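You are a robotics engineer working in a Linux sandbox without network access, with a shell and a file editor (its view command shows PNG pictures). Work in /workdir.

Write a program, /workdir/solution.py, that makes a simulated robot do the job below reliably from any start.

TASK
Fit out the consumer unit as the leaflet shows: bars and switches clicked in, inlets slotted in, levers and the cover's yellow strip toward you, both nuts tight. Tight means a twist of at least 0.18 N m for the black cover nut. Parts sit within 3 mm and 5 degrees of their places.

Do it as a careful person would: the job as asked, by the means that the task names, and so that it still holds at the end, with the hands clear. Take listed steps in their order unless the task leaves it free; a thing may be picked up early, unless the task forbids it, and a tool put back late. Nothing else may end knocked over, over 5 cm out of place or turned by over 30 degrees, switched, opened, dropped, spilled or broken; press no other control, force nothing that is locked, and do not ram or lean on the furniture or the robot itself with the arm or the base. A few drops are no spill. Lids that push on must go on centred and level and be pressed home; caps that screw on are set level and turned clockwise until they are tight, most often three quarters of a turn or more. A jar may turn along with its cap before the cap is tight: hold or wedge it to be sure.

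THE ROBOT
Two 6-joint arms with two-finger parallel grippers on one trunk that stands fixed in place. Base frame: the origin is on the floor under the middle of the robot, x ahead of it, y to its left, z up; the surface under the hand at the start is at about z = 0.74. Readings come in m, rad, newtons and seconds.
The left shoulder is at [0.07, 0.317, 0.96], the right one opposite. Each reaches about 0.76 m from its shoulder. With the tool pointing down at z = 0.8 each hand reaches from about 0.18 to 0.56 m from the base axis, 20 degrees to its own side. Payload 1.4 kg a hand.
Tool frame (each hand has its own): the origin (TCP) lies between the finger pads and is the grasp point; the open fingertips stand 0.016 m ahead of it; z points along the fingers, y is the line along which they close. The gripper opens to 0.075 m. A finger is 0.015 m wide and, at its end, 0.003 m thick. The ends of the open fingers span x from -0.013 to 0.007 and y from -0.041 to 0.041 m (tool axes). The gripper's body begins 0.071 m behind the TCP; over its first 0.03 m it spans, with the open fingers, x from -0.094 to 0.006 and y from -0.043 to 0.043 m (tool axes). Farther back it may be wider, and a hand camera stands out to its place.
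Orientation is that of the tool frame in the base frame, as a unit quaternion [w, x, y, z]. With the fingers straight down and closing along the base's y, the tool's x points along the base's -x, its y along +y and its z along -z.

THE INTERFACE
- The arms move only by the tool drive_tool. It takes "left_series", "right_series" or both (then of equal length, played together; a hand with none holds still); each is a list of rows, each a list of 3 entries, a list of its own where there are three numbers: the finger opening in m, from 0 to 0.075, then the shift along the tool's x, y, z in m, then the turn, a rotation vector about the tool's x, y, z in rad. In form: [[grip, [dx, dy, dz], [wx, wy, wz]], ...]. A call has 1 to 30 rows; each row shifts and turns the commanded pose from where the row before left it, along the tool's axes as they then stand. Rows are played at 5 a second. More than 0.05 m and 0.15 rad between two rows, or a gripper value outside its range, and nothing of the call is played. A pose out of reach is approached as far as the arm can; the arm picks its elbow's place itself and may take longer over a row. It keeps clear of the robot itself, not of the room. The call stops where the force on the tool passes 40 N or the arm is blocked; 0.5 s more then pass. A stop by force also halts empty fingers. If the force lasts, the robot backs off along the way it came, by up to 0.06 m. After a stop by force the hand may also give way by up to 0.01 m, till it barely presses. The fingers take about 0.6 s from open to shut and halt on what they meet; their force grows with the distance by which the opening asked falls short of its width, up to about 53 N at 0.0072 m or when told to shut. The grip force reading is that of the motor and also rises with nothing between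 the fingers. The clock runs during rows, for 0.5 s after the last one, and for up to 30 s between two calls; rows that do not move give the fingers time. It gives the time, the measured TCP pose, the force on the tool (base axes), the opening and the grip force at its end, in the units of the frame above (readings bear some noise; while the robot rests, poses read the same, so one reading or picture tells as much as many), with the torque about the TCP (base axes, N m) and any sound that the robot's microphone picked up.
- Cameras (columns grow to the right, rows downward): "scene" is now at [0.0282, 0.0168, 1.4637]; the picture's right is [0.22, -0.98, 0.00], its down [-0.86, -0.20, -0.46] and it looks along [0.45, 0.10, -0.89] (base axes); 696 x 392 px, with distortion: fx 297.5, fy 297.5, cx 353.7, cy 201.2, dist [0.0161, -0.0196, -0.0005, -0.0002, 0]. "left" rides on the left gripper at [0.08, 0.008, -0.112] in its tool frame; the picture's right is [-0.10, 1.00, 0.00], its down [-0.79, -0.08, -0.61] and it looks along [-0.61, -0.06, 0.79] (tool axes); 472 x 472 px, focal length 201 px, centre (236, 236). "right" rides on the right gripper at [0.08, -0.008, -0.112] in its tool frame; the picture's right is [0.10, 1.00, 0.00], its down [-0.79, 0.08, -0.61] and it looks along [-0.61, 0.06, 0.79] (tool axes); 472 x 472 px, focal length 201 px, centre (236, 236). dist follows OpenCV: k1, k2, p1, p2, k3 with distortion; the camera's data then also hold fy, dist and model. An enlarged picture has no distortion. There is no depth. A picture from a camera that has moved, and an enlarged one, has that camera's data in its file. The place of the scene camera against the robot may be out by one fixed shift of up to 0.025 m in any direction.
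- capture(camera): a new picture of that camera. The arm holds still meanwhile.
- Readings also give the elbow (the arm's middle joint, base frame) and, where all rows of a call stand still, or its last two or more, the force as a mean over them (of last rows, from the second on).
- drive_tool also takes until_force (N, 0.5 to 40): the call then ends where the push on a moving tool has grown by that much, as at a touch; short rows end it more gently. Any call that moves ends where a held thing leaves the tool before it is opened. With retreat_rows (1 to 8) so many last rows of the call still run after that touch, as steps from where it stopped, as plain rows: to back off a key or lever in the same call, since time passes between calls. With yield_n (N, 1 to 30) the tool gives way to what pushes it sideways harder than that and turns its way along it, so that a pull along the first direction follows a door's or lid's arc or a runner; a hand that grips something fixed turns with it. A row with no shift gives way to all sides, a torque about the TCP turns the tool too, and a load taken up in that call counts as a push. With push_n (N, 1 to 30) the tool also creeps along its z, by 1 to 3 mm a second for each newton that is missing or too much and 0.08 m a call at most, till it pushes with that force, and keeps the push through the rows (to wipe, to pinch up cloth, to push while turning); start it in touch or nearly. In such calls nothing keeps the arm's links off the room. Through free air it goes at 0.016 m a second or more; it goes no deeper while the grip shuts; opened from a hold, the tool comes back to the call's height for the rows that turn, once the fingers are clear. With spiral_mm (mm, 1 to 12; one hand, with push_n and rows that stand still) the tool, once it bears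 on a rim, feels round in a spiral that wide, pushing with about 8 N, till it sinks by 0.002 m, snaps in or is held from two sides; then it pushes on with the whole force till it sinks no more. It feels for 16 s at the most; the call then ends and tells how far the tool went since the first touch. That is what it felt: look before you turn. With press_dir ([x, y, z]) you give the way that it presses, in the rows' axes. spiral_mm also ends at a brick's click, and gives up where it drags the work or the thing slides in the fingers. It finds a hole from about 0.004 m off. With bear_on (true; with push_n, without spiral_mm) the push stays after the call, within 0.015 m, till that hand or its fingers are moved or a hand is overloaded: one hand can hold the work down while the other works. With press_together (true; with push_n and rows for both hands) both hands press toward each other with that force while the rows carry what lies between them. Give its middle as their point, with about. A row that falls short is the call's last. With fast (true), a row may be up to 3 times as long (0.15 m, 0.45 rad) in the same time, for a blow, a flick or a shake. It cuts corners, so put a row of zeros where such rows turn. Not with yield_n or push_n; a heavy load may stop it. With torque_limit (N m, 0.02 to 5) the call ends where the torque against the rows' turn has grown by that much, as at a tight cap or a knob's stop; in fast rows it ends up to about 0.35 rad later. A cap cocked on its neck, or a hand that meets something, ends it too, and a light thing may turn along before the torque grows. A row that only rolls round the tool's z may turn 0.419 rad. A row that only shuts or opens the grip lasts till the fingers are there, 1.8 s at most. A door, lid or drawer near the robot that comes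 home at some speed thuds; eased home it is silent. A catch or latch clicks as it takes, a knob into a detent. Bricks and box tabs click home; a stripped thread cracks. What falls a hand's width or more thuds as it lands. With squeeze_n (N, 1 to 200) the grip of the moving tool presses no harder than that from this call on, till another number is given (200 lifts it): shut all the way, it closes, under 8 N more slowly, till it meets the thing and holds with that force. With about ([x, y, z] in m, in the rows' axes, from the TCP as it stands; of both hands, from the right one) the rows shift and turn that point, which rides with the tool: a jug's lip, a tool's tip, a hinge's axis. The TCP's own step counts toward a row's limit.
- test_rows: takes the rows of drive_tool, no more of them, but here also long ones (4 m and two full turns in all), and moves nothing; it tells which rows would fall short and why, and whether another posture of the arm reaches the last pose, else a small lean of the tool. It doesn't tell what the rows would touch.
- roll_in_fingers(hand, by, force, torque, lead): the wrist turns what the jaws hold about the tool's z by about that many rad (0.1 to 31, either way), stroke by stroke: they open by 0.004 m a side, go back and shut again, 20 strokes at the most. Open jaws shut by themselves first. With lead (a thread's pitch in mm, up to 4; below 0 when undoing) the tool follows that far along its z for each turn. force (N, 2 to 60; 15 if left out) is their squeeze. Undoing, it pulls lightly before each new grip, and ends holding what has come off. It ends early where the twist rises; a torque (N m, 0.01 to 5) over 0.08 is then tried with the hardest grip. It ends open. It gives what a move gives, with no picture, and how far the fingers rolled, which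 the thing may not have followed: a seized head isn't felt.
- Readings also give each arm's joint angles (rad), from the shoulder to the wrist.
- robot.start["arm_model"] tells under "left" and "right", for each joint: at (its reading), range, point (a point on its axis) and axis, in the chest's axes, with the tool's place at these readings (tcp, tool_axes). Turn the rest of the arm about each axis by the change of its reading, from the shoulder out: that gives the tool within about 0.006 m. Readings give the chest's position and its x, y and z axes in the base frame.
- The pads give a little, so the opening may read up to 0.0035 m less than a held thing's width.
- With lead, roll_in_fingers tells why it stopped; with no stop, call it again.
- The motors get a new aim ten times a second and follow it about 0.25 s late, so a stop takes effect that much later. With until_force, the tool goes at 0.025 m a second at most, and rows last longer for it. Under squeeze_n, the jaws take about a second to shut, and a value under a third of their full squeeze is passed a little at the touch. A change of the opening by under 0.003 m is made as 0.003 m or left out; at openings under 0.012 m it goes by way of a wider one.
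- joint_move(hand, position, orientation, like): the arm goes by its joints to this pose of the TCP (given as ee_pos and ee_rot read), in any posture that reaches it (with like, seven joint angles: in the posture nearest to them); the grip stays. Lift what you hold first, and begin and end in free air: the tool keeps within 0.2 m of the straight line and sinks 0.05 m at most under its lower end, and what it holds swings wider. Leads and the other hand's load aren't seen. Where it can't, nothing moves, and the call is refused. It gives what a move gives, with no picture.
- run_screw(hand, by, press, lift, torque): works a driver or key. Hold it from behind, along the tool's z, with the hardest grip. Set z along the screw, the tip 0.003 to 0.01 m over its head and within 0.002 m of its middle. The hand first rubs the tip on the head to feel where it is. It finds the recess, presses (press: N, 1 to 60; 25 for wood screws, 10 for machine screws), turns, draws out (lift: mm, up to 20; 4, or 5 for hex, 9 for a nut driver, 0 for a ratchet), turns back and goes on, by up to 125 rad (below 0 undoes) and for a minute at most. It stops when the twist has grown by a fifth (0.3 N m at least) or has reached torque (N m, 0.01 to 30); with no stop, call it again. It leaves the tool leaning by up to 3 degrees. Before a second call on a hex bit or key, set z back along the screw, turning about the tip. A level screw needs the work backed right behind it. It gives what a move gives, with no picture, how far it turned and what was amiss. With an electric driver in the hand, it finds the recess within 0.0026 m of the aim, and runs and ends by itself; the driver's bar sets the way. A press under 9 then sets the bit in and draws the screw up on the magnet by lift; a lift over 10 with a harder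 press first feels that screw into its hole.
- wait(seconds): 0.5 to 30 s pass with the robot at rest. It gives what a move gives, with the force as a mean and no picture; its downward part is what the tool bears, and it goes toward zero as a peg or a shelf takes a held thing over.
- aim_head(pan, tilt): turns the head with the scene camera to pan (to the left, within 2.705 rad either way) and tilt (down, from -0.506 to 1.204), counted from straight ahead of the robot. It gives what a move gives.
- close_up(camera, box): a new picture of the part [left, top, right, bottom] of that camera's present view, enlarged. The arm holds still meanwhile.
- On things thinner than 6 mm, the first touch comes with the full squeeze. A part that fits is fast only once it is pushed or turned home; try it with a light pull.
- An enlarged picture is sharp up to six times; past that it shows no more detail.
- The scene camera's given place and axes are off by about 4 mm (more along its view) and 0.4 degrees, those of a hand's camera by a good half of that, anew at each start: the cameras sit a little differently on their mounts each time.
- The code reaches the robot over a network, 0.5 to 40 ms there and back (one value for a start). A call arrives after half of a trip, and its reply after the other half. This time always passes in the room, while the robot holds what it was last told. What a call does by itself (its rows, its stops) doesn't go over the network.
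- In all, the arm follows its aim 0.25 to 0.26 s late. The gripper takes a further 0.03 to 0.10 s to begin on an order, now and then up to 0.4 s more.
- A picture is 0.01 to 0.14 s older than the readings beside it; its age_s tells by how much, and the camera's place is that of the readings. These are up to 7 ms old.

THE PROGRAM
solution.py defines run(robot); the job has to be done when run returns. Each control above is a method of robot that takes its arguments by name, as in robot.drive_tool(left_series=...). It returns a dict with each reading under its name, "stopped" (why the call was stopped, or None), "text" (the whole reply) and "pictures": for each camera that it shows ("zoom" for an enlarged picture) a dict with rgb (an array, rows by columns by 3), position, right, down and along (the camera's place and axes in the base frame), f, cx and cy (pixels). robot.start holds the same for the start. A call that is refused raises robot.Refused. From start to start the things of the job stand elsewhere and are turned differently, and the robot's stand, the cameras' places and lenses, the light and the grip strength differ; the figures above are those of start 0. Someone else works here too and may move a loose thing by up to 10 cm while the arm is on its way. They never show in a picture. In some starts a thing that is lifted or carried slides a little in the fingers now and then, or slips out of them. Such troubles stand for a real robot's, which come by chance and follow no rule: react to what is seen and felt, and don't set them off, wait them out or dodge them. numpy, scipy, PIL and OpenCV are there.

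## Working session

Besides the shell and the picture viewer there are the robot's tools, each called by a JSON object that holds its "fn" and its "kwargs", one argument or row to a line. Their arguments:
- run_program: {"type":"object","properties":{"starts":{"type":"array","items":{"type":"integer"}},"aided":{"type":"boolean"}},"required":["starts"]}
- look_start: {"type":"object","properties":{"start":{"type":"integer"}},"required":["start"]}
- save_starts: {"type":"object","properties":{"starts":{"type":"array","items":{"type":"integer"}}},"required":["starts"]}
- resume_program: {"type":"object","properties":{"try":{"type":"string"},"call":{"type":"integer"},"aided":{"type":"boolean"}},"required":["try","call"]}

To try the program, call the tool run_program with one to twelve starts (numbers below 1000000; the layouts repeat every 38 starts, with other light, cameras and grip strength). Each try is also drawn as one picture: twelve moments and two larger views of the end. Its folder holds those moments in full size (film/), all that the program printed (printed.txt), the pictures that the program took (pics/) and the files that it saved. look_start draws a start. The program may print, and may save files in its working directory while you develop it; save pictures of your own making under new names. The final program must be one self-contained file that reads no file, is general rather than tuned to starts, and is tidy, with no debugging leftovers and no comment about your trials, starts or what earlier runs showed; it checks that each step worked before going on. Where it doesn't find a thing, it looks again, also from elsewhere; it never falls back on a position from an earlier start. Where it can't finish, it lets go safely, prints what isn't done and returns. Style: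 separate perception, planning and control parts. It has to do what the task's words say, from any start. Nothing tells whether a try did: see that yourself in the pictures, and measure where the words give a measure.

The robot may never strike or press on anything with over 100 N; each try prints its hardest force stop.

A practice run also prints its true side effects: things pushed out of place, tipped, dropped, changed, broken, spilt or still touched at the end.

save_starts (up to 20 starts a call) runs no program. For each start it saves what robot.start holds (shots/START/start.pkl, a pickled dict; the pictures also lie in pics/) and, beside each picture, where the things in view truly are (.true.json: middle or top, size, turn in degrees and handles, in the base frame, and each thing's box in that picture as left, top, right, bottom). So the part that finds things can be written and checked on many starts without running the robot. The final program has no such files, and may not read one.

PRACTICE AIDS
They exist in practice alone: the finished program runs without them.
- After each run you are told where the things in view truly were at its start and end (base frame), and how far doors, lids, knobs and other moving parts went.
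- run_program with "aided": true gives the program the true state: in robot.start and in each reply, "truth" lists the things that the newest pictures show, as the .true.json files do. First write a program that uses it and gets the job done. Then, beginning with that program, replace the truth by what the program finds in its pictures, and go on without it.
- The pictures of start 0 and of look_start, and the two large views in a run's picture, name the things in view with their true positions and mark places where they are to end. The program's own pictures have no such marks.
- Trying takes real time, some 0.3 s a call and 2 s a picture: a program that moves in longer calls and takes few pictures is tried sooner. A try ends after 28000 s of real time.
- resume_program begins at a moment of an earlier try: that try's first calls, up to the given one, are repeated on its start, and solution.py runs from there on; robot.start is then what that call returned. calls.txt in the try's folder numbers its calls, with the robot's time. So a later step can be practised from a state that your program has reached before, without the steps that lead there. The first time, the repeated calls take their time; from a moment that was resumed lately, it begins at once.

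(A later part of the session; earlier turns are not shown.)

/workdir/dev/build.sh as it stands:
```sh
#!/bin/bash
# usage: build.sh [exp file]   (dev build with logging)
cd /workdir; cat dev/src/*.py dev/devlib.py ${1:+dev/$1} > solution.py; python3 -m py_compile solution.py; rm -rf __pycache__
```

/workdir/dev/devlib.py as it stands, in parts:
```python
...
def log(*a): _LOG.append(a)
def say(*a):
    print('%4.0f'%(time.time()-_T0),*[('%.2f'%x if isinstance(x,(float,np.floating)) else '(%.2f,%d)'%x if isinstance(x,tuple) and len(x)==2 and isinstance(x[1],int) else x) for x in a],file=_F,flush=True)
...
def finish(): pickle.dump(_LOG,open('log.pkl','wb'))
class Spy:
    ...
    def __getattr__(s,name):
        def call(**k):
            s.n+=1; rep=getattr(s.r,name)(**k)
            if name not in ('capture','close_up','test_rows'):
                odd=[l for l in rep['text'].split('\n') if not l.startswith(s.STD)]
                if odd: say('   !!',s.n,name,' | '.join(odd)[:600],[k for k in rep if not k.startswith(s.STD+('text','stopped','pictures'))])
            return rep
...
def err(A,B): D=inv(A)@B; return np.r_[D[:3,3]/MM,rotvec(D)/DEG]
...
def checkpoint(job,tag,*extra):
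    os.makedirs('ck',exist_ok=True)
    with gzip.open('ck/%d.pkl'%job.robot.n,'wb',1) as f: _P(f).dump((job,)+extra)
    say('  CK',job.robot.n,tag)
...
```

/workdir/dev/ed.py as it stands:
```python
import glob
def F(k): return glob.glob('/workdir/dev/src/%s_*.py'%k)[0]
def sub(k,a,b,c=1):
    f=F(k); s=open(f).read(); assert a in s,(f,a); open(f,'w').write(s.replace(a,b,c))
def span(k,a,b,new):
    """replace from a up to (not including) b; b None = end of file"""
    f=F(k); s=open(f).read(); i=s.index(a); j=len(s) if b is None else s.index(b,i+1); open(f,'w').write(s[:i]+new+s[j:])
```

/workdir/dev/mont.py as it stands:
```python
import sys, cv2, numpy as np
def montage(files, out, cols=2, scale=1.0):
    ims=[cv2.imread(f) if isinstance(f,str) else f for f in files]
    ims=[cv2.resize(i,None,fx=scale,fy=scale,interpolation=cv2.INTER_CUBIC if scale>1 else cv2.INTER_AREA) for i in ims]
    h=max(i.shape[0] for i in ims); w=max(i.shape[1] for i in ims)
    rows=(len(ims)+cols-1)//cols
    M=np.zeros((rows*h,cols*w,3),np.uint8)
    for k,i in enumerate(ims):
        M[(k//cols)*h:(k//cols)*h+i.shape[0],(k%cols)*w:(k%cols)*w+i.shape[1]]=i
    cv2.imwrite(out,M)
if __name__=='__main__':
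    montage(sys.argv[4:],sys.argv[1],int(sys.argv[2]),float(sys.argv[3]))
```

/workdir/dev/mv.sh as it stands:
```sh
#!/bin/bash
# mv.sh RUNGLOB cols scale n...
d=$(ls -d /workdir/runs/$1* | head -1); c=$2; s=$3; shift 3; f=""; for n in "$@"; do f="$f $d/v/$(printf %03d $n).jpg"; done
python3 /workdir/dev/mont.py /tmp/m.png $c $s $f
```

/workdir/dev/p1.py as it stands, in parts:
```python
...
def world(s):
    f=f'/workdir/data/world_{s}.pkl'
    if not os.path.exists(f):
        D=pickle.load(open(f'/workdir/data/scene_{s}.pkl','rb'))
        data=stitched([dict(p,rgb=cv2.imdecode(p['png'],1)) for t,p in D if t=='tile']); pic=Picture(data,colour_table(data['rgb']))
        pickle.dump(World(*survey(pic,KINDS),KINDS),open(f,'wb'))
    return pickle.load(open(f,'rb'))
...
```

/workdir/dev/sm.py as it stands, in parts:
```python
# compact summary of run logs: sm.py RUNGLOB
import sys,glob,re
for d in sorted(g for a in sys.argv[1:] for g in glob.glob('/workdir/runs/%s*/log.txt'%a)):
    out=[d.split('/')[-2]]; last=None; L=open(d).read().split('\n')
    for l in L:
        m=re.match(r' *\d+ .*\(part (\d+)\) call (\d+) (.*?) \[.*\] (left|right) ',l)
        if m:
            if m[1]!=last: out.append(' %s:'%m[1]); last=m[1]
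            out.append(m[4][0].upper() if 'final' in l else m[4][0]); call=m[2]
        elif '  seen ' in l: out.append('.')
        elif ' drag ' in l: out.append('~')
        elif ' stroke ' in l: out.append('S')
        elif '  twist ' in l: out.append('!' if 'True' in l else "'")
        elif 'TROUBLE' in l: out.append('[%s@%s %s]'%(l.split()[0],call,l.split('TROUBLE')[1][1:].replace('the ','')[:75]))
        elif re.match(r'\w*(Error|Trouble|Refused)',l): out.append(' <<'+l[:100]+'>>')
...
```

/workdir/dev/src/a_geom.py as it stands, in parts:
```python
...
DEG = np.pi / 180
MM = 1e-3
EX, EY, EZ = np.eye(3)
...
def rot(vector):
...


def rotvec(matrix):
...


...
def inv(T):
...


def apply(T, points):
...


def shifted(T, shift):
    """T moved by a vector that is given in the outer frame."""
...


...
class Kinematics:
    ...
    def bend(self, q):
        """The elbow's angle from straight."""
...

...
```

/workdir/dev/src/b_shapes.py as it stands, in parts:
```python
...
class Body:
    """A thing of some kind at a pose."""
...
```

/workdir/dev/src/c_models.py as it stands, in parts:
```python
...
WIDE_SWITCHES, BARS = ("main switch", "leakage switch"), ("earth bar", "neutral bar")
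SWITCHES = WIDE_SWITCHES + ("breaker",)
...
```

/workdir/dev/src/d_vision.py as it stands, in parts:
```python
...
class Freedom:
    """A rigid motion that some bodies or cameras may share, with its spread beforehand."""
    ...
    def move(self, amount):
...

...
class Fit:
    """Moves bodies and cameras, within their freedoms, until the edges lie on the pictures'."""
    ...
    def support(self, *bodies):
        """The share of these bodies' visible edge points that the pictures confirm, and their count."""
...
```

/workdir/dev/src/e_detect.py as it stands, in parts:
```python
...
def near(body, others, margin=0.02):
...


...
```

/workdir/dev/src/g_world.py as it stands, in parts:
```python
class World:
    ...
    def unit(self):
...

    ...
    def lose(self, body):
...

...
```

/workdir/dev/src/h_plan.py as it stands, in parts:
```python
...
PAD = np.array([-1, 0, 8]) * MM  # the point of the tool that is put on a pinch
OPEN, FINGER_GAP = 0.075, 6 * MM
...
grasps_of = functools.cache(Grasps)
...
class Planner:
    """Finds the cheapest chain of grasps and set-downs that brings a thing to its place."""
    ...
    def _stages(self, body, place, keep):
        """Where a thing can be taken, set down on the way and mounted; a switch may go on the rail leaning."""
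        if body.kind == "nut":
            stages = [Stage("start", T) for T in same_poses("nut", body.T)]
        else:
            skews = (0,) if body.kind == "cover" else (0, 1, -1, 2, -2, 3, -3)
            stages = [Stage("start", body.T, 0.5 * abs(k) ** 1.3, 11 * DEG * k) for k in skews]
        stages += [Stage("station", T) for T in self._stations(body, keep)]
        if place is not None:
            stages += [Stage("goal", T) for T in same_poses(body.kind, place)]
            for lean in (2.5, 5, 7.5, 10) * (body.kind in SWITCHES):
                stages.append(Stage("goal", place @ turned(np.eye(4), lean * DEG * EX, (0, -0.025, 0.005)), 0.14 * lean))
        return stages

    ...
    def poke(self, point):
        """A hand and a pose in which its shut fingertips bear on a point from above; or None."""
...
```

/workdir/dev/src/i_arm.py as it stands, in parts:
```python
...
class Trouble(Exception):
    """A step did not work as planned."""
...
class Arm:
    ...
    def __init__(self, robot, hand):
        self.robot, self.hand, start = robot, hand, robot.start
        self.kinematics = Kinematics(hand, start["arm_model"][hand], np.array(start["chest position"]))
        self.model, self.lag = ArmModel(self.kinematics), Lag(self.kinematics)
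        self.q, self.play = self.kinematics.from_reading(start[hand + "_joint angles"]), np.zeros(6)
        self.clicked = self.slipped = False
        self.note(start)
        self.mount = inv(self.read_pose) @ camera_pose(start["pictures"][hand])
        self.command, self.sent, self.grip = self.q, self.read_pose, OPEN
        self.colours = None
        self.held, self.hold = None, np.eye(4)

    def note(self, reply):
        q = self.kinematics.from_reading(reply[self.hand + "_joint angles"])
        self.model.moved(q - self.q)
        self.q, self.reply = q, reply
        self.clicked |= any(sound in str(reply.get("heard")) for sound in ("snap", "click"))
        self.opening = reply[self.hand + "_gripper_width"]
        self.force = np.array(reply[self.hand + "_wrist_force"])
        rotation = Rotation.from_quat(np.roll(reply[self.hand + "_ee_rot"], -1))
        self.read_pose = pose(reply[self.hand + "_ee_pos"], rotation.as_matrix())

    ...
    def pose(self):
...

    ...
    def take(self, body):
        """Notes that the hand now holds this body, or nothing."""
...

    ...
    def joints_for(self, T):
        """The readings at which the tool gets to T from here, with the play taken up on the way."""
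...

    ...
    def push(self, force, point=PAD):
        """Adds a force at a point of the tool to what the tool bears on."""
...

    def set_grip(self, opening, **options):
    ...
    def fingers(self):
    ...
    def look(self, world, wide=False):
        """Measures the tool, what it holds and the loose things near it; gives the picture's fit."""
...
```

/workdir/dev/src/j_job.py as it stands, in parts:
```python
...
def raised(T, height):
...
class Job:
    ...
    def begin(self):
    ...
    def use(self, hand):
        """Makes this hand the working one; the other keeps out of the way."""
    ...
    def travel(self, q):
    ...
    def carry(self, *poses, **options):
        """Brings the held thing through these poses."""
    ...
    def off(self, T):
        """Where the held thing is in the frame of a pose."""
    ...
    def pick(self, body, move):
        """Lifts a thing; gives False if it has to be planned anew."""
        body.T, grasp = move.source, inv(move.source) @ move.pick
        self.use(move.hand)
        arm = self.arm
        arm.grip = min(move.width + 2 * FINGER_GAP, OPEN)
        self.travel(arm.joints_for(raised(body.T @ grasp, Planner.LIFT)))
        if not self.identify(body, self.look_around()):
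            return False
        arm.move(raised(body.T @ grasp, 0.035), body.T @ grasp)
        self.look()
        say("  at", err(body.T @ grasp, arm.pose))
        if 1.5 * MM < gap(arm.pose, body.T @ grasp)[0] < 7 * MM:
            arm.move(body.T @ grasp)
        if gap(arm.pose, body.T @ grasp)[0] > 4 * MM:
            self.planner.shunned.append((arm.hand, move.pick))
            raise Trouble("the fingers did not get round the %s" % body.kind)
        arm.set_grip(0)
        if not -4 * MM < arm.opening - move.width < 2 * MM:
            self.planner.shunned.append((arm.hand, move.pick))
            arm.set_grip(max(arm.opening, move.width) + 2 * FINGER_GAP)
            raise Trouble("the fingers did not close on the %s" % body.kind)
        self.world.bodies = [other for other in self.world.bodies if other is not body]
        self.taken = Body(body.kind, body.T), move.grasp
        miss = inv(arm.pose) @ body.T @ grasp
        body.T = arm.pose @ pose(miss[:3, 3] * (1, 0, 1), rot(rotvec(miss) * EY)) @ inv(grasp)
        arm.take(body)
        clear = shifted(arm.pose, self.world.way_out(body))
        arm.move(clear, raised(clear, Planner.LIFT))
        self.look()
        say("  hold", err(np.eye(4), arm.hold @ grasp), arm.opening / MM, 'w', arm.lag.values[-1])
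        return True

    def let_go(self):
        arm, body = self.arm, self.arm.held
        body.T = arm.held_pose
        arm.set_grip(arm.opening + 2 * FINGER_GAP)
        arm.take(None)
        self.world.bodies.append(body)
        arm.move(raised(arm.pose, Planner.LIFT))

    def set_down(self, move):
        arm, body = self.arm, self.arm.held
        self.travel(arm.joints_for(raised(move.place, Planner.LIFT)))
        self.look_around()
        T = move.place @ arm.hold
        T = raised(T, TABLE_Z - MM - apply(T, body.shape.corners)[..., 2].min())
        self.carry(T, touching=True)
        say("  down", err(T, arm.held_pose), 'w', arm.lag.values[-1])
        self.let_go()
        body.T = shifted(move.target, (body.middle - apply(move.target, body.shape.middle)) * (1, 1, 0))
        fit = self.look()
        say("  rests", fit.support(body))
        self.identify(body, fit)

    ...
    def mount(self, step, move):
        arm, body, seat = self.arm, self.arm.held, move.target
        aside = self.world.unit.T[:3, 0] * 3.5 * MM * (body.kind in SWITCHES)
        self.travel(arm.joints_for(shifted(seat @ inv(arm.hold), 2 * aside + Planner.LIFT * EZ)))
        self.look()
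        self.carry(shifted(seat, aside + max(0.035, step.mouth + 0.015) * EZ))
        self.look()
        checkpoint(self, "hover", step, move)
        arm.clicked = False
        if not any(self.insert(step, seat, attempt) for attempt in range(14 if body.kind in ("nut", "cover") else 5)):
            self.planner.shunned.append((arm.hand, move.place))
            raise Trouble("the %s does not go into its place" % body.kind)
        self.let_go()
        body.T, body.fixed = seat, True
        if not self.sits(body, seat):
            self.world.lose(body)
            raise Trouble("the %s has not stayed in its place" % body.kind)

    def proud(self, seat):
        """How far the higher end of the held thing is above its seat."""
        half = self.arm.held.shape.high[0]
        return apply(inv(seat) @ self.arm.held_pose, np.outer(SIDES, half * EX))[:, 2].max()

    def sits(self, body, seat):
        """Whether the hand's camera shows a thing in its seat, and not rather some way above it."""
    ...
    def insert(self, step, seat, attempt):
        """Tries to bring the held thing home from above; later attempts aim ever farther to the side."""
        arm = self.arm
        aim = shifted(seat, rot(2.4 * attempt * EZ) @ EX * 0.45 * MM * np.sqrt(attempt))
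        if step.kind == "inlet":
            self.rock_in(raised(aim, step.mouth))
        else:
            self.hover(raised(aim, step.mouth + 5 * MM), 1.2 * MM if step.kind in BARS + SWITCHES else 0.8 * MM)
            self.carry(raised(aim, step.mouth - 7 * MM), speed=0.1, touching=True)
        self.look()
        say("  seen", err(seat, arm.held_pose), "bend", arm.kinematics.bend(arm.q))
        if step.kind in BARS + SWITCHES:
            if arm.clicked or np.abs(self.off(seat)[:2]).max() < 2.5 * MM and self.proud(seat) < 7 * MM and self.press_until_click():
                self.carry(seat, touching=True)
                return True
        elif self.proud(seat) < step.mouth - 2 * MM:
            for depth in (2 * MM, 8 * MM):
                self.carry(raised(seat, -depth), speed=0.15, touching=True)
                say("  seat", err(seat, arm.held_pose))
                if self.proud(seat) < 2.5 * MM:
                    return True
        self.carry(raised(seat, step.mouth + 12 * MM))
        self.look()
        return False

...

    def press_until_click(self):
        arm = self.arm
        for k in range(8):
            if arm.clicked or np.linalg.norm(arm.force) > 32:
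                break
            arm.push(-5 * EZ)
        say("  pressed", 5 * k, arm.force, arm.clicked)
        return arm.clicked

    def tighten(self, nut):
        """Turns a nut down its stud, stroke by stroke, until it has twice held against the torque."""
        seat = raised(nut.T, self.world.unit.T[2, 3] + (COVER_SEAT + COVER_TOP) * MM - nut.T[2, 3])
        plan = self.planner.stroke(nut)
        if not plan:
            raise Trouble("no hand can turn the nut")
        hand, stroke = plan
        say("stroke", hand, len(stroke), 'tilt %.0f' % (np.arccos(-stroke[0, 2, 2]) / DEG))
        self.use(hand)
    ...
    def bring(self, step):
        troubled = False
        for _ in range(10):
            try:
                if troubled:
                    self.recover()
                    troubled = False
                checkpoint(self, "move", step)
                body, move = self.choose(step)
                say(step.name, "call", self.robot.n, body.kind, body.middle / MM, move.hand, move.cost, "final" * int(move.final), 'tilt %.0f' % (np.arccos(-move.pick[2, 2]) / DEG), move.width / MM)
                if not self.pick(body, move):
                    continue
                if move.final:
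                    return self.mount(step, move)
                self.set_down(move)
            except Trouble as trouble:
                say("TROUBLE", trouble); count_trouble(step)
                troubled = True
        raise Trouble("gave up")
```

```bash
cd /workdir/dev; cat > /tmp/e.py <<'EOF'
import sys; sys.path.insert(0,'/workdir/dev')
from ed import *
sub('h','0.5 * abs(k) ** 1.3','0.6 * abs(k) ** 1.6')
sub('i','self.clicked = self.slipped = False','self.latches, self.slipped = 0, False')
sub('i','''        self.clicked |= any(sound in str(reply.get("heard")) for sound in ("snap", "click"))
''','''        heard = str(reply.get("heard"))
        self.latches += heard.count("snap") + heard.count("click") - heard.count("pop")
''')
sub('j','        arm.grip = min(move.width + 2 * FINGER_GAP, OPEN)\n','        arm.grip = move.opening\n')
span('j','        arm.set_grip(0)\n        if not -4 * MM','        arm.take(body)','''        arm.set_grip(0)
        if not -4 * MM < arm.opening - move.width < 2 * MM:
            self.planner.shunned.append((arm.hand, move.pick))
            say("  opening", arm.opening / MM)
            if arm.opening > 6 * MM and arm.kinematics.bend(arm.q) < 0.7:
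                arm.move(shifted(arm.pose, 0.03 * unit((arm.kinematics.root - body.middle) * (1, 1, 0))), touching=True)
            arm.set_grip(max(arm.opening + 2 * FINGER_GAP, move.opening))
            raise Trouble("the fingers did not close on the %s" % body.kind)
        self.world.bodies = [other for other in self.world.bodies if other is not body]
        self.taken = Body(body.kind, body.T), move.grasp
        miss = inv(arm.pose) @ body.T @ grasp
        grasp = grasps_of(body.kind).T[move.grasp[1:]]
        body.T = arm.pose @ pose(miss[:3, 3] * (1, 0, 1), rot(rotvec(miss) * EY)) @ inv(grasp)
''')
span('j','    def let_go','    def set_down','''    def let_go(self, room=FINGER_GAP):
        arm, body = self.arm, self.arm.held
        body.T = arm.held_pose
        arm.set_grip(arm.opening + 2 * room)
        arm.take(None)
        self.world.bodies.append(body)
        arm.move(raised(arm.pose, Planner.LIFT))

''')
span('j','        arm.clicked = False\n','    def proud','''        self.latched_before = self.latches()
        if not any(self.insert(step, seat, attempt) for attempt in range(14 if body.kind in ("nut", "cover") else 5)):
            self.planner.shunned.append((arm.hand, move.place))
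            raise Trouble("the %s does not go into its place" % body.kind)
        self.let_go(FINGER_GAP + 0.06 * abs(seat[2, 1]))
        body.T, body.fixed = self.world.unit.T @ step.place, True
        if body.kind in BARS + SWITCHES:
            for part in [other for other in self.world.bodies[::-1] if other.fixed and other.kind in BARS + SWITCHES][:4]:
                if not self.clicked():
                    self.press_home(part)
        if not self.sits(body, body.T) or body.kind in BARS + SWITCHES and not self.clicked():
            self.world.lose(body)
            raise Trouble("the %s has not stayed in its place" % body.kind)

    def latches(self):
        return sum(arm.latches for arm in self.arms.values())

    def clicked(self):
        """Whether one latch more has been heard to take than to let go."""
        return self.latches() > self.latched_before

    def press_home(self, body):
        """Presses on a part with the shut fingers, clear of its lever and button."""
        spot = (0, 0, 26) if body.kind in BARS else (-5 * (body.kind == "leakage switch"), 9, 66)
        plan = self.planner.poke(apply(body.T, np.array(spot) * MM))
        if plan:
            hand, tool = plan
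            self.use(hand)
            self.arm.grip = 0
            self.travel(self.arm.joints_for(raised(tool, 0.04)))
            fit = self.look()
            twin = Body(body.kind, raised(body.T, 3 * MM)); f2 = Fit([fit.picture], [twin], [Freedom([twin], twin.middle, 3 * MM, 4 * DEG)], near(body, self.world.bodies) + self.arm.fingers()); say("  poke", hand, 'tilt %.0f' % (np.arccos(-tool[2, 2]) / DEG), err(body.T, twin.T), f2.support())
            self.arm.move(raised(tool, 0.015), tool, touching=True)
            self.press_until_click(2 * PAD)
            self.arm.move(raised(tool, 0.04))

''')
span('j','            if arm.clicked or np.abs','        elif self.proud','''            if self.clicked() or np.abs(self.off(seat)[:2]).max() < 2.5 * MM and self.proud(seat) < 8 * MM:
                self.press_until_click(PAD)
                self.carry(seat, touching=True)
                if self.clicked() or seat[2, 1] > 0.02:
                    return True
''')
span('j','    def press_until_click','    def tighten','''    def press_until_click(self, point):
        arm = self.arm
        for k in range(8):
            if self.clicked() or np.linalg.norm(arm.force) > 32:
                break
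            arm.push(-5 * EZ, point)
        say("  pressed", 5 * k, arm.force, self.clicked())

''')
sub('j','''                if move.final:
                    return self.mount(step, move)
''','''                if move.final:
                    self.mount(step, move)
                    return self.tighten(body) if body.kind == "nut" else None
''')
sub('j',"move.width / MM)\n","move.width / MM, 'skew %.0f lean %.0f' % (self.planner.skew / DEG, move.target[2, 1] / DEG * move.final))\n")
EOF
python3 /tmp/e.py
sed -i "s/if name not in ('capture','close_up','test_rows'):/if name not in ('capture','close_up','test_rows') or 'heard' in rep['text']:/" devlib.py
cat > exp8.py <<'EOF'

def run(robot):
  job=Job(Spy(robot)); S=int(os.getcwd().split('start')[-1])
  try:
    job.begin()
    for k in {7:range(7,19)}.get(S,range(19)):
        job.bring(job.steps[k])
    job.use(None)
    checkpoint(job,'end')
  except Exception: say(traceback.format_exc())
  import resource; say('mem',resource.getrusage(0).ru_maxrss//1000,'cpu',time.process_time())
  finish()
EOF
./build.sh exp8.py; free -m
```

```text
               total        used        free      shared  buff/cache   available
Mem:            3984         371        3514          13         328        3612
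Swap:              0           0           0
```

{"fn": "run_program", "kwargs": {
  "starts": [7,42,46,50,27,13]
}}

```text
start 7: the program ran to its end; ended at 426 s after 315 calls; force stops 0; side effects: none; picture: runs/031_start7/film.png
truly, at the start (base frame, m): cable inlet middle [0.37, 0.173, 0.758], turned -17.0 degrees; cable inlet middle [0.387, -0.015, 0.758], turned 37.0 degrees; cable inlet middle [0.447, -0.209, 0.758], turned 34.0 degrees; cable inlet middle [0.357, -0.144, 0.758], turned -119.0 degrees; white front cover middle [0.612, -0.332, 0.763], turned 18.0 degrees; red main switch middle [0.486, 0.4, 0.758], turned 176.0 degrees; blue earth leakage switch middle [0.631, 0.362, 0.758], turned -13.0 degrees; narrow circuit breaker middle [0.58, 0.25, 0.776], turned -72.0 degrees; narrow circuit breaker middle [0.392, 0.404, 0.776], turned -83.0 degrees; narrow circuit breaker middle [0.295, 0.352, 0.776], turned -96.0 degrees; blue earth leakage switch middle [0.365, 0.089, 0.758], turned 174.0 degrees; narrow circuit breaker middle [0.4, 0.299, 0.776], turned -67.0 degrees; narrow circuit breaker middle [0.401, 0.235, 0.776], turned -87.0 degrees; narrow circuit breaker middle [0.462, 0.192, 0.776], turned -79.0 degrees; green earth bar middle [0.282, 0.255, 0.752], turned -76.0 degrees; blue neutral bar middle [0.316, 0.281, 0.746], turned -60.0 degrees
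truly, at the end (base frame, m): cable inlet middle [0.37, 0.173, 0.758], turned -17.0 degrees; cable inlet middle [0.387, -0.015, 0.758], turned 37.0 degrees; cable inlet middle [0.447, -0.209, 0.758], turned 34.0 degrees; cable inlet middle [0.357, -0.144, 0.758], turned -119.0 degrees; white front cover middle [0.612, -0.332, 0.763], turned 18.0 degrees; red main switch middle [0.513, 0.09, 0.783], turned -76.0 degrees; blue earth leakage switch middle [0.631, 0.362, 0.758], turned -13.0 degrees; narrow circuit breaker middle [0.58, 0.25, 0.776], turned -72.0 degrees; narrow circuit breaker middle [0.392, 0.404, 0.776], turned -83.0 degrees; narrow circuit breaker middle [0.295, 0.352, 0.776], turned -96.0 degrees; blue earth leakage switch middle [0.521, 0.055, 0.784], turned -76.0 degrees; narrow circuit breaker middle [0.528, 0.028, 0.783], turned -76.0 degrees; narrow circuit breaker middle [0.401, 0.235, 0.776], turned -87.0 degrees; narrow circuit breaker middle [0.532, 0.011, 0.783], turned -76.0 degrees; green earth bar middle [0.282, 0.255, 0.752], turned -76.0 degrees; blue neutral bar middle [0.316, 0.281, 0.746], turned -60.0 degrees

start 42: the program ran to its end; ended at 509 s after 306 calls; force stops 0; side effects: none; picture: runs/031_start42/film.png
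truly, at the start (base frame, m): cable inlet middle [0.379, -0.09, 0.758], turned -175.0 degrees; cable inlet middle [0.408, -0.17, 0.758], turned 154.0 degrees; cable inlet middle [0.358, 0.011, 0.758], turned 33.0 degrees; cable inlet middle [0.359, 0.173, 0.758], turned 36.0 degrees; white front cover middle [0.568, -0.348, 0.763], turned 29.0 degrees; red main switch middle [0.401, 0.539, 0.758], turned 12.0 degrees; blue earth leakage switch middle [0.612, 0.46, 0.758], turned 97.0 degrees; narrow circuit breaker middle [0.612, 0.225, 0.776], turned -69.0 degrees; narrow circuit breaker middle [0.379, 0.419, 0.776], turned -80.0 degrees; narrow circuit breaker middle [0.396, 0.374, 0.776], turned -78.0 degrees; blue earth leakage switch middle [0.607, 0.292, 0.776], turned -82.0 degrees; narrow circuit breaker middle [0.521, 0.387, 0.776], turned -81.0 degrees; narrow circuit breaker middle [0.489, 0.314, 0.776], turned -89.0 degrees; narrow circuit breaker middle [0.479, 0.256, 0.776], turned -102.0 degrees; green earth bar middle [0.638, 0.379, 0.746], turned 22.0 degrees; blue neutral bar middle [0.319, 0.48, 0.746], turned 61.0 degrees
truly, at the end (base frame, m): cable inlet middle [0.379, -0.09, 0.758], turned -175.0 degrees; cable inlet middle [0.408, -0.17, 0.758], turned 154.0 degrees; cable inlet middle [0.358, 0.011, 0.758], turned 33.0 degrees; cable inlet middle [0.359, 0.173, 0.758], turned 36.0 degrees; white front cover middle [0.568, -0.348, 0.763], turned 29.0 degrees; red main switch middle [0.401, 0.539, 0.758], turned 12.0 degrees; blue earth leakage switch middle [0.612, 0.46, 0.758], turned 97.0 degrees; narrow circuit breaker middle [0.612, 0.225, 0.776], turned -69.0 degrees; narrow circuit breaker middle [0.379, 0.419, 0.776], turned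 -80.0 degrees; narrow circuit breaker middle [0.396, 0.374, 0.776], turned -78.0 degrees; blue earth leakage switch middle [0.607, 0.292, 0.776], turned -82.0 degrees; narrow circuit breaker middle [0.521, 0.387, 0.776], turned -81.0 degrees; narrow circuit breaker middle [0.489, 0.314, 0.776], turned -89.0 degrees; narrow circuit breaker middle [0.479, 0.256, 0.776], turned -102.0 degrees; green earth bar middle [0.465, 0.093, 0.756], turned -85.0 degrees; blue neutral bar middle [0.401, -0.055, 0.752], turned 0.0 degrees

start 46: the program ran to its end; ended at 594 s after 408 calls; force stops 0; side effects: none; picture: runs/031_start46/film.png
truly, at the start (base frame, m): cable inlet middle [0.299, -0.151, 0.758], turned 155.0 degrees; cable inlet middle [0.236, -0.233, 0.758], turned 21.0 degrees; cable inlet middle [0.323, -0.297, 0.758], turned 65.0 degrees; cable inlet middle [0.379, -0.357, 0.758], turned 148.0 degrees; white front cover middle [0.343, -0.521, 0.763], turned -22.0 degrees; red main switch middle [0.715, 0.201, 0.758], turned 22.0 degrees; blue earth leakage switch middle [0.738, 0.314, 0.758], turned -108.0 degrees; narrow circuit breaker middle [0.662, 0.03, 0.776], turned -108.0 degrees; narrow circuit breaker middle [0.535, 0.303, 0.776], turned -102.0 degrees; narrow circuit breaker middle [0.517, 0.251, 0.776], turned -102.0 degrees; blue earth leakage switch middle [0.634, -0.026, 0.758], turned 23.0 degrees; narrow circuit breaker middle [0.503, 0.165, 0.776], turned -95.0 degrees; narrow circuit breaker middle [0.482, 0.126, 0.776], turned -109.0 degrees; narrow circuit breaker middle [0.351, 0.081, 0.776], turned -128.0 degrees; green earth bar middle [0.449, 0.347, 0.746], turned -148.0 degrees; blue neutral bar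 middle [0.418, 0.234, 0.746], turned -98.0 degrees
truly, at the end (base frame, m): cable inlet middle [0.521, -0.256, 0.762], turned 76.0 degrees; cable inlet middle [0.535, -0.202, 0.762], turned -105.0 degrees; cable inlet middle [0.548, -0.147, 0.762], turned 75.0 degrees; cable inlet middle [0.562, -0.093, 0.762], turned -105.0 degrees; white front cover middle [0.343, -0.521, 0.763], turned -22.0 degrees; red main switch middle [0.486, -0.067, 0.783], turned -104.0 degrees; blue earth leakage switch middle [0.738, 0.314, 0.758], turned -108.0 degrees; narrow circuit breaker middle [0.662, 0.03, 0.776], turned -108.0 degrees; narrow circuit breaker middle [0.535, 0.303, 0.776], turned -102.0 degrees; narrow circuit breaker middle [0.517, 0.251, 0.776], turned -102.0 degrees; blue earth leakage switch middle [0.634, -0.026, 0.758], turned 23.0 degrees; narrow circuit breaker middle [0.503, 0.165, 0.776], turned -95.0 degrees; narrow circuit breaker middle [0.482, 0.126, 0.776], turned -109.0 degrees; narrow circuit breaker middle [0.351, 0.081, 0.776], turned -128.0 degrees; green earth bar middle [0.419, -0.061, 0.756], turned 75.0 degrees; blue neutral bar middle [0.4, -0.139, 0.756], turned -105.0 degrees

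start 50: the program ran to its end; ended at 615 s after 399 calls; force stops 0; side effects: cu inlet3 is still touched; picture: runs/031_start50/film.png
truly, at the start (base frame, m): cable inlet middle [0.299, 0.185, 0.758], turned 86.0 degrees; cable inlet middle [0.316, 0.106, 0.758], turned 123.0 degrees; cable inlet middle [0.347, 0.046, 0.758], turned 173.0 degrees; cable inlet middle [0.316, 0.004, 0.758], turned 126.0 degrees; white front cover middle [0.383, -0.412, 0.763], turned 147.0 degrees; red main switch middle [0.696, 0.432, 0.758], turned 106.0 degrees; blue earth leakage switch middle [0.708, 0.135, 0.758], turned 6.0 degrees; narrow circuit breaker middle [0.6, 0.146, 0.776], turned -117.0 degrees; narrow circuit breaker middle [0.57, 0.349, 0.776], turned -98.0 degrees; narrow circuit breaker middle [0.541, 0.31, 0.776], turned -96.0 degrees; blue earth leakage switch middle [0.668, 0.268, 0.758], turned 147.0 degrees; narrow circuit breaker middle [0.49, 0.276, 0.776], turned -98.0 degrees; narrow circuit breaker middle [0.364, 0.18, 0.776], turned -67.0 degrees; narrow circuit breaker middle [0.489, 0.179, 0.776], turned -108.0 degrees; green earth bar middle [0.362, 0.375, 0.746], turned 116.0 degrees; blue neutral bar middle [0.47, 0.371, 0.746], turned -116.0 degrees
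truly, at the end (base frame, m): cable inlet middle [0.299, 0.185, 0.758], turned 86.0 degrees; cable inlet middle [0.623, 0.015, 0.747], turned 86.0 degrees; cable inlet middle [0.347, 0.046, 0.758], turned 173.0 degrees; cable inlet middle [0.585, 0.019, 0.784], turned 80.0 degrees; white front cover middle [0.383, -0.412, 0.763], turned 147.0 degrees; red main switch middle [0.696, 0.432, 0.758], turned 106.0 degrees; blue earth leakage switch middle [0.708, 0.135, 0.758], turned 6.0 degrees; narrow circuit breaker middle [0.6, 0.146, 0.776], turned -117.0 degrees; narrow circuit breaker middle [0.57, 0.349, 0.776], turned -98.0 degrees; narrow circuit breaker middle [0.541, 0.31, 0.776], turned -96.0 degrees; blue earth leakage switch middle [0.668, 0.268, 0.758], turned 147.0 degrees; narrow circuit breaker middle [0.49, 0.276, 0.776], turned -98.0 degrees; narrow circuit breaker middle [0.364, 0.18, 0.776], turned -67.0 degrees; narrow circuit breaker middle [0.489, 0.179, 0.776], turned -108.0 degrees; green earth bar middle [0.44, 0.038, 0.756], turned -100.0 degrees; blue neutral bar middle [0.425, -0.041, 0.756], turned -100.0 degrees

start 27: the program ran to its end; ended at 1530 s after 923 calls; force stops 0; side effects: none; picture: runs/031_start27/film.png
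truly, at the start (base frame, m): cable inlet middle [0.279, 0.171, 0.758], turned -99.0 degrees; cable inlet middle [0.299, 0.029, 0.758], turned -140.0 degrees; cable inlet middle [0.24, -0.049, 0.758], turned 92.0 degrees; cable inlet middle [0.346, -0.038, 0.758], turned -100.0 degrees; white front cover middle [0.483, -0.379, 0.763], turned 157.0 degrees; red main switch middle [0.314, 0.531, 0.758], turned 93.0 degrees; blue earth leakage switch middle [0.534, 0.55, 0.758], turned 167.0 degrees; narrow circuit breaker middle [0.482, 0.283, 0.776], turned -85.0 degrees; narrow circuit breaker middle [0.377, 0.463, 0.776], turned -94.0 degrees; narrow circuit breaker middle [0.336, 0.389, 0.776], turned -82.0 degrees; blue earth leakage switch middle [0.489, 0.393, 0.758], turned 31.0 degrees; narrow circuit breaker middle [0.275, 0.256, 0.776], turned -52.0 degrees; narrow circuit breaker middle [0.38, 0.281, 0.776], turned -100.0 degrees; narrow circuit breaker middle [0.379, 0.231, 0.776], turned -85.0 degrees; green earth bar middle [0.208, 0.093, 0.746], turned 95.0 degrees; blue neutral bar middle [0.193, 0.442, 0.746], turned -117.0 degrees
truly, at the end (base frame, m): white front cover middle [0.45, 0.028, 0.785], turned -82.0 degrees; red main switch middle [0.437, 0.117, 0.783], turned -82.0 degrees; blue earth leakage switch middle [0.442, 0.081, 0.783], turned -82.0 degrees; narrow circuit breaker middle [0.45, 0.018, 0.783], turned -82.0 degrees; narrow circuit breaker middle [0.463, -0.072, 0.783], turned -82.0 degrees; narrow circuit breaker middle [0.46, -0.054, 0.783], turned -82.0 degrees; blue earth leakage switch middle [0.454, -0.009, 0.783], turned -82.0 degrees; narrow circuit breaker middle [0.448, 0.036, 0.783], turned -82.0 degrees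; narrow circuit breaker middle [0.458, -0.036, 0.783], turned -82.0 degrees; narrow circuit breaker middle [0.445, 0.054, 0.783], turned -83.0 degrees; black cover nut middle [0.468, -0.11, 0.809], turned 108.0 degrees; black cover nut middle [0.43, 0.163, 0.809], turned 109.0 degrees

start 13: the program ran to its end; ended at 1232 s after 867 calls; force stops 0; side effects: cu mcb3 is still touched; picture: runs/031_start13/film.png
truly, at the start (base frame, m): cable inlet middle [0.219, 0.078, 0.758], turned -147.0 degrees; cable inlet middle [0.219, -0.004, 0.758], turned 58.0 degrees; cable inlet middle [0.258, -0.176, 0.758], turned -45.0 degrees; cable inlet middle [0.268, -0.235, 0.758], turned 127.0 degrees; white front cover middle [0.469, -0.473, 0.763], turned -166.0 degrees; red main switch middle [0.58, 0.449, 0.758], turned 180.0 degrees; blue earth leakage switch middle [0.561, 0.327, 0.758], turned 6.0 degrees; narrow circuit breaker middle [0.576, 0.059, 0.776], turned -94.0 degrees; narrow circuit breaker middle [0.474, 0.211, 0.776], turned -77.0 degrees; narrow circuit breaker middle [0.381, 0.318, 0.776], turned -124.0 degrees; blue earth leakage switch middle [0.261, 0.266, 0.758], turned 43.0 degrees; narrow circuit breaker middle [0.404, 0.258, 0.776], turned -94.0 degrees; narrow circuit breaker middle [0.373, 0.184, 0.776], turned -91.0 degrees; narrow circuit breaker middle [0.414, 0.14, 0.776], turned -81.0 degrees; green earth bar middle [0.242, -0.08, 0.746], turned 146.0 degrees; blue neutral bar middle [0.198, 0.408, 0.746], turned 136.0 degrees
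truly, at the end (base frame, m): cable inlet middle [0.489, -0.103, 0.762], turned 90.0 degrees; cable inlet middle [0.488, -0.158, 0.762], turned -92.0 degrees; cable inlet middle [0.491, 0.009, 0.762], turned -91.0 degrees; cable inlet middle [0.49, -0.047, 0.762], turned 89.0 degrees; white front cover middle [0.469, -0.473, 0.763], turned -166.0 degrees; red main switch middle [0.411, 0.018, 0.783], turned -91.0 degrees; blue earth leakage switch middle [0.409, -0.11, 0.783], turned -91.0 degrees; narrow circuit breaker middle [0.437, 0.492, 0.776], turned -61.0 degrees; narrow circuit breaker middle [0.409, -0.083, 0.783], turned -91.0 degrees; narrow circuit breaker middle [0.381, 0.318, 0.776], turned -124.0 degrees; blue earth leakage switch middle [0.41, -0.019, 0.783], turned -91.0 degrees; narrow circuit breaker middle [0.409, -0.137, 0.798], turned -91.0 degrees; narrow circuit breaker middle [0.41, -0.046, 0.783], turned -91.0 degrees; narrow circuit breaker middle [0.41, -0.064, 0.783], turned -92.0 degrees; green earth bar middle [0.345, 0.008, 0.756], turned -91.0 degrees; blue neutral bar middle [0.343, -0.072, 0.756], turned -91.0 degrees
```

```bash
cd /workdir; python3 dev/sm.py 031; grep -h " mem " runs/031*/log.txt
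```

```text
031_start13 1:lL. 2:lL. 3:llL. 4:L.[356@190 inlet has not stayed in its place]R.... 5:R. 6:R.[569@312 no inlet is within reach] 7:llrR. 8:lL. 9:lrR. 10:L.. 11:L. 12:L. 13:lR. 14:L.....[1153@672 breaker does not go into its place]R.....[1276@737 breaker does not go into its place]R.....[1361@828 breaker does not go into its place][say("TROUBLE",@828 , trouble); count_trouble(step)] <<KeyError: 'too many troubles'>> T 1361
031_start27 1:llL. 2:r[211@105 right hand's camera does not show things where they should be][234@105 right hand's camera does not show things where they should be]rrR. 3:llL. 4:L. 5:L. 6:L. 7:L. 8:lL. 9:lL. 10:L. 11:L. 12:L. 13:lR.. 14:L. 15:L.{ 638 drive_tool heard: pop ['heard']}. 16:lR. 17:R. 18:L.S''''''''''!! 19:L.S''''''''''!! T 1719
031_start42 1:lrlL. 2:llL. 3:llR[381@229 a neutral bar is no longer where it was][433@229 no neutral bar is within reach][491@229 no neutral bar is within reach][say("TROUBLE",@229 , trouble); count_trouble(step)] <<KeyError: 'too many troubles'>> T 491
031_start46 1:lR. 2:lL. 3:llR. 4:R. 5:R. 6:R. 7:R. 8:l[487@276 left hand's camera does not show things where they should be]rR. 9:l[606@361 left hand's camera does not show things where they should be]l[629@383 left hand's camera does not show things where they should be]l[652@403 left hand's camera does not show things where they should be][say("TROUBLE",@403 , trouble); count_trouble(step)] <<KeyError: 'too many troubles'>> T 652
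031_start50 1:llL. 2:lL. 3:llR. 4:R.....[428@203 inlet does not go into its place]R...[527@280 inlet has not stayed in its place]R.....[684@349 inlet does not go into its place][say("TROUBLE",@349 , trouble); count_trouble(step)] <<KeyError: 'too many troubles'>> T 684
031_start7 8:lL. 9:rL. 10:L.{ 155 drive_tool heard: snap, pop ['heard']}....[383@134 breaker does not go into its place]{ 219 drive_tool heard: pop ['heard']}L. 11:L.{ 291 drive_tool left hand out of reach, approached as far as the arm c}[506@268 left arm fell short: out of reach]{ 293 drive_tool left hand out of reach, approached as far as the arm c}[509@268 left arm fell short: out of reach][533@268 breaker is not where it should be][say("TROUBLE",@268 , trouble); count_trouble(step)] <<KeyError: 'too many troubles'>> T 533
1361 mem 609 cpu 70.03
1719 mem 414 cpu 73.61
 491 mem 544 cpu 27.38
 652 mem 473 cpu 35.69
 684 mem 418 cpu 30.21
 533 mem 499 cpu 22.45
```

View /workdir/runs/031_start27/film.png

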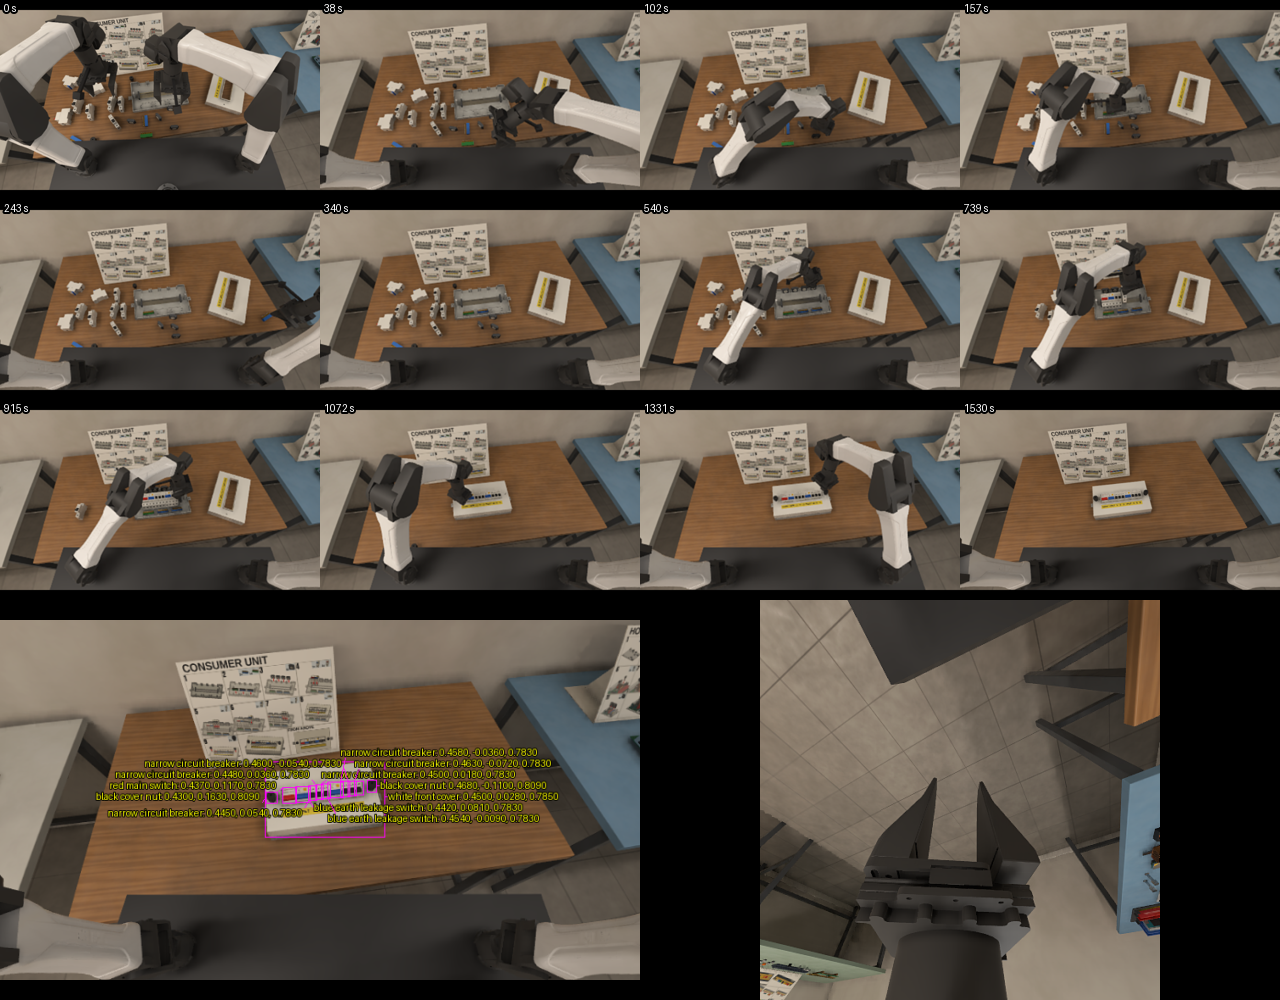

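```bash
cd /workdir; cat > dev/lg.sh <<'EOF'
#!/bin/bash
# lg.sh RUNGLOB t0 t1 [grep -v pattern]
awk -v a=$2 -v b=$3 '$1>=a && $1<=b' /workdir/runs/$1/log.txt | grep -Ev "${4:-zzzz}" | sed 's/  */ /g; s/\[ /[/g' | cut -c1-${W:-150}
EOF
chmod +x dev/lg.sh; dev/lg.sh 031_start13 1075 1153 "look|hover"; echo; dev/lg.sh 031_start13 1205 1276 "look|hover"; echo;  dev/lg.sh 031_start13 322 357
```

```text
1080 seen [-0.0 -0.3 1.1 0.2 -0.1 0.0] bend 1.75
1084 !! 668 drive_tool heard: snap ['heard']
1084 pressed 20 [2.6 -0.2 19.5] True
1089 sits 0.93 0.88
1089 CK 672 move
1090 breaker (part 14) call 672 breaker [389.1 248.7 776.5] left 2.03 final tilt 35 44.20 skew 0 lean 0
1103 at [2.8 -0.6 -0.7 0.1 -0.0 -0.1]
1108 hold [-1.5 0.1 -0.3 0.1 -1.4 0.2] 43.90 w 1.28
1121 seen [3.4 1.3 5.7 0.5 0.2 -0.6] bend 0.76
1129 seen [4.0 1.2 6.2 0.3 -1.0 -0.1] bend 0.82
1136 seen [4.4 2.7 6.4 0.6 -1.0 -0.2] bend 0.82
1143 seen [4.7 1.0 5.5 0.2 -1.0 -0.5] bend 0.82
1150 seen [3.7 0.9 5.3 0.2 -0.3 0.4] bend 0.82
1153 TROUBLE the breaker does not go into its place

1207 hold [1.2 0.0 1.3 -0.5 -0.3 0.1] 43.90 w 1.06
1218 seen [3.0 -0.0 6.1 0.1 -0.6 -0.4] bend 1.45
1225 seen [2.0 0.2 7.1 0.2 -0.3 -0.0] bend 1.45
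1233 pressed 35 [-0.7 -1.7 35.2] False
1241 seen [1.8 -0.0 7.3 0.0 -0.1 -0.2] bend 1.44
1250 pressed 35 [-3.4 -2.3 34.6] False
1258 seen [1.9 -0.1 7.5 -0.1 -0.4 -0.1] bend 1.44
1266 pressed 35 [-1.1 -1.6 35.2] False
1274 seen [3.1 -0.8 6.3 0.1 -0.5 0.0] bend 1.45
1276 TROUBLE the breaker does not go into its place

 323 look #53 l (0.87,513) corr [0.0 -0.1 0.5] 0.1
 327 look #54 l (0.78,380) corr [-0.1 0.0 -0.0] 0.0
 327 at [0.8 -1.0 -0.0 0.3 0.2 0.4]
 331 look #55 l (0.86,407) corr [-0.7 0.2 0.1] 0.1 held (0.89,72)
 331 hold [-0.8 -0.1 -0.3 -0.0 0.3 -0.2] 13.00 w 0.21
 336 look #56 l (0.79,921) corr [-0.9 0.2 0.3] 0.1 held (0.68,79)
 339 look #57 l (0.76,829) corr [-0.3 -0.6 0.8] 0.1 held (0.77,75)
 339 CK 203 hover
 341 hover [1.6 -0.0 3.0 0.1 -0.1 -0.3]
 343 hover [-1.4 -1.5 -1.9 -0.3 0.1 -0.0]
 344 hover [-0.0 0.8 -0.8 0.3 -0.2 -0.1]
 351 look #58 l (0.78,703) corr [0.3 -0.0 0.6] 0.1 held (0.78,72)
 351 seen [1.6 7.5 20.7 1.4 -0.6 0.1] bend 1.00
 353 seat [1.2 6.4 0.5 1.7 -0.3 0.1]
 356 look #59 l (0.72,951) corr [0.2 0.6 0.4] 0.1
 356 sits 0.10 0.22
 356 TROUBLE the inlet has not stayed in its place
```

```bash
cd /workdir; dev/lg.sh 031_start13 1108 1130 "hover";  dev/lg.sh 031_start13 1207 1242 | grep -v seen
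```

```text
1108 look #193 l (0.86,518) corr [0.8 0.3 0.2] 0.2 held (0.80,116)
1108 hold [-1.5 0.1 -0.3 0.1 -1.4 0.2] 43.90 w 1.28
1114 look #194 l (0.80,1436) corr [-0.1 0.8 -0.4] 0.0 held (0.78,108)
1116 look #195 l (0.81,1356) corr [-0.8 -0.3 0.2] 0.0 held (0.78,79)
1121 look #196 l (0.77,1238) corr [-0.7 -0.8 0.4] 0.2 held (0.77,63)
1121 seen [3.4 1.3 5.7 0.5 0.2 -0.6] bend 0.76
1124 look #197 l (0.78,1317) corr [0.5 0.6 -0.6] 0.1 held (0.77,69)
1129 look #198 l (0.77,1227) corr [-0.1 -0.6 0.4] 0.1 held (0.77,62)
1129 seen [4.0 1.2 6.2 0.3 -1.0 -0.1] bend 0.82
1207 look #211 r (0.87,1109) corr [0.1 0.2 -0.8] 0.1 held (0.86,129)
1207 hold [1.2 0.0 1.3 -0.5 -0.3 0.1] 43.90 w 1.06
1211 look #212 r (0.84,948) corr [0.2 -0.1 -0.1] 0.1 held (0.85,87)
1214 look #213 r (0.85,962) corr [0.3 0.0 0.4] 0.1 held (0.84,85)
1214 CK 754 hover
1215 hover [0.8 -1.0 0.3 -0.3 -0.2 0.2]
1218 look #214 r (0.83,895) corr [-0.0 -0.7 -0.2] 0.0 held (0.85,85)
1220 look #215 r (0.83,935) corr [0.0 0.7 0.0] 0.0 held (0.85,87)
1222 hover [1.9 -2.4 -0.2 -0.4 -0.4 -0.0]
1223 hover [0.8 -0.5 0.2 -0.1 -0.2 -0.1]
1225 look #216 r (0.83,906) corr [0.8 -0.7 0.4] 0.1 held (0.85,88)
1233 pressed 35 [-0.7 -1.7 35.2] False
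1237 look #217 r (0.83,935) corr [0.1 0.3 0.0] 0.1 held (0.85,87)
1239 hover [-0.1 -0.8 0.9 -0.3 -0.1 -0.1]
1241 look #218 r (0.83,904) corr [-0.3 -0.7 -0.1] 0.1 held (0.84,87)
```

```bash
cd /workdir; dev/mv.sh 031_start13 2 0.85 212 218
```

```text
(no output)
```

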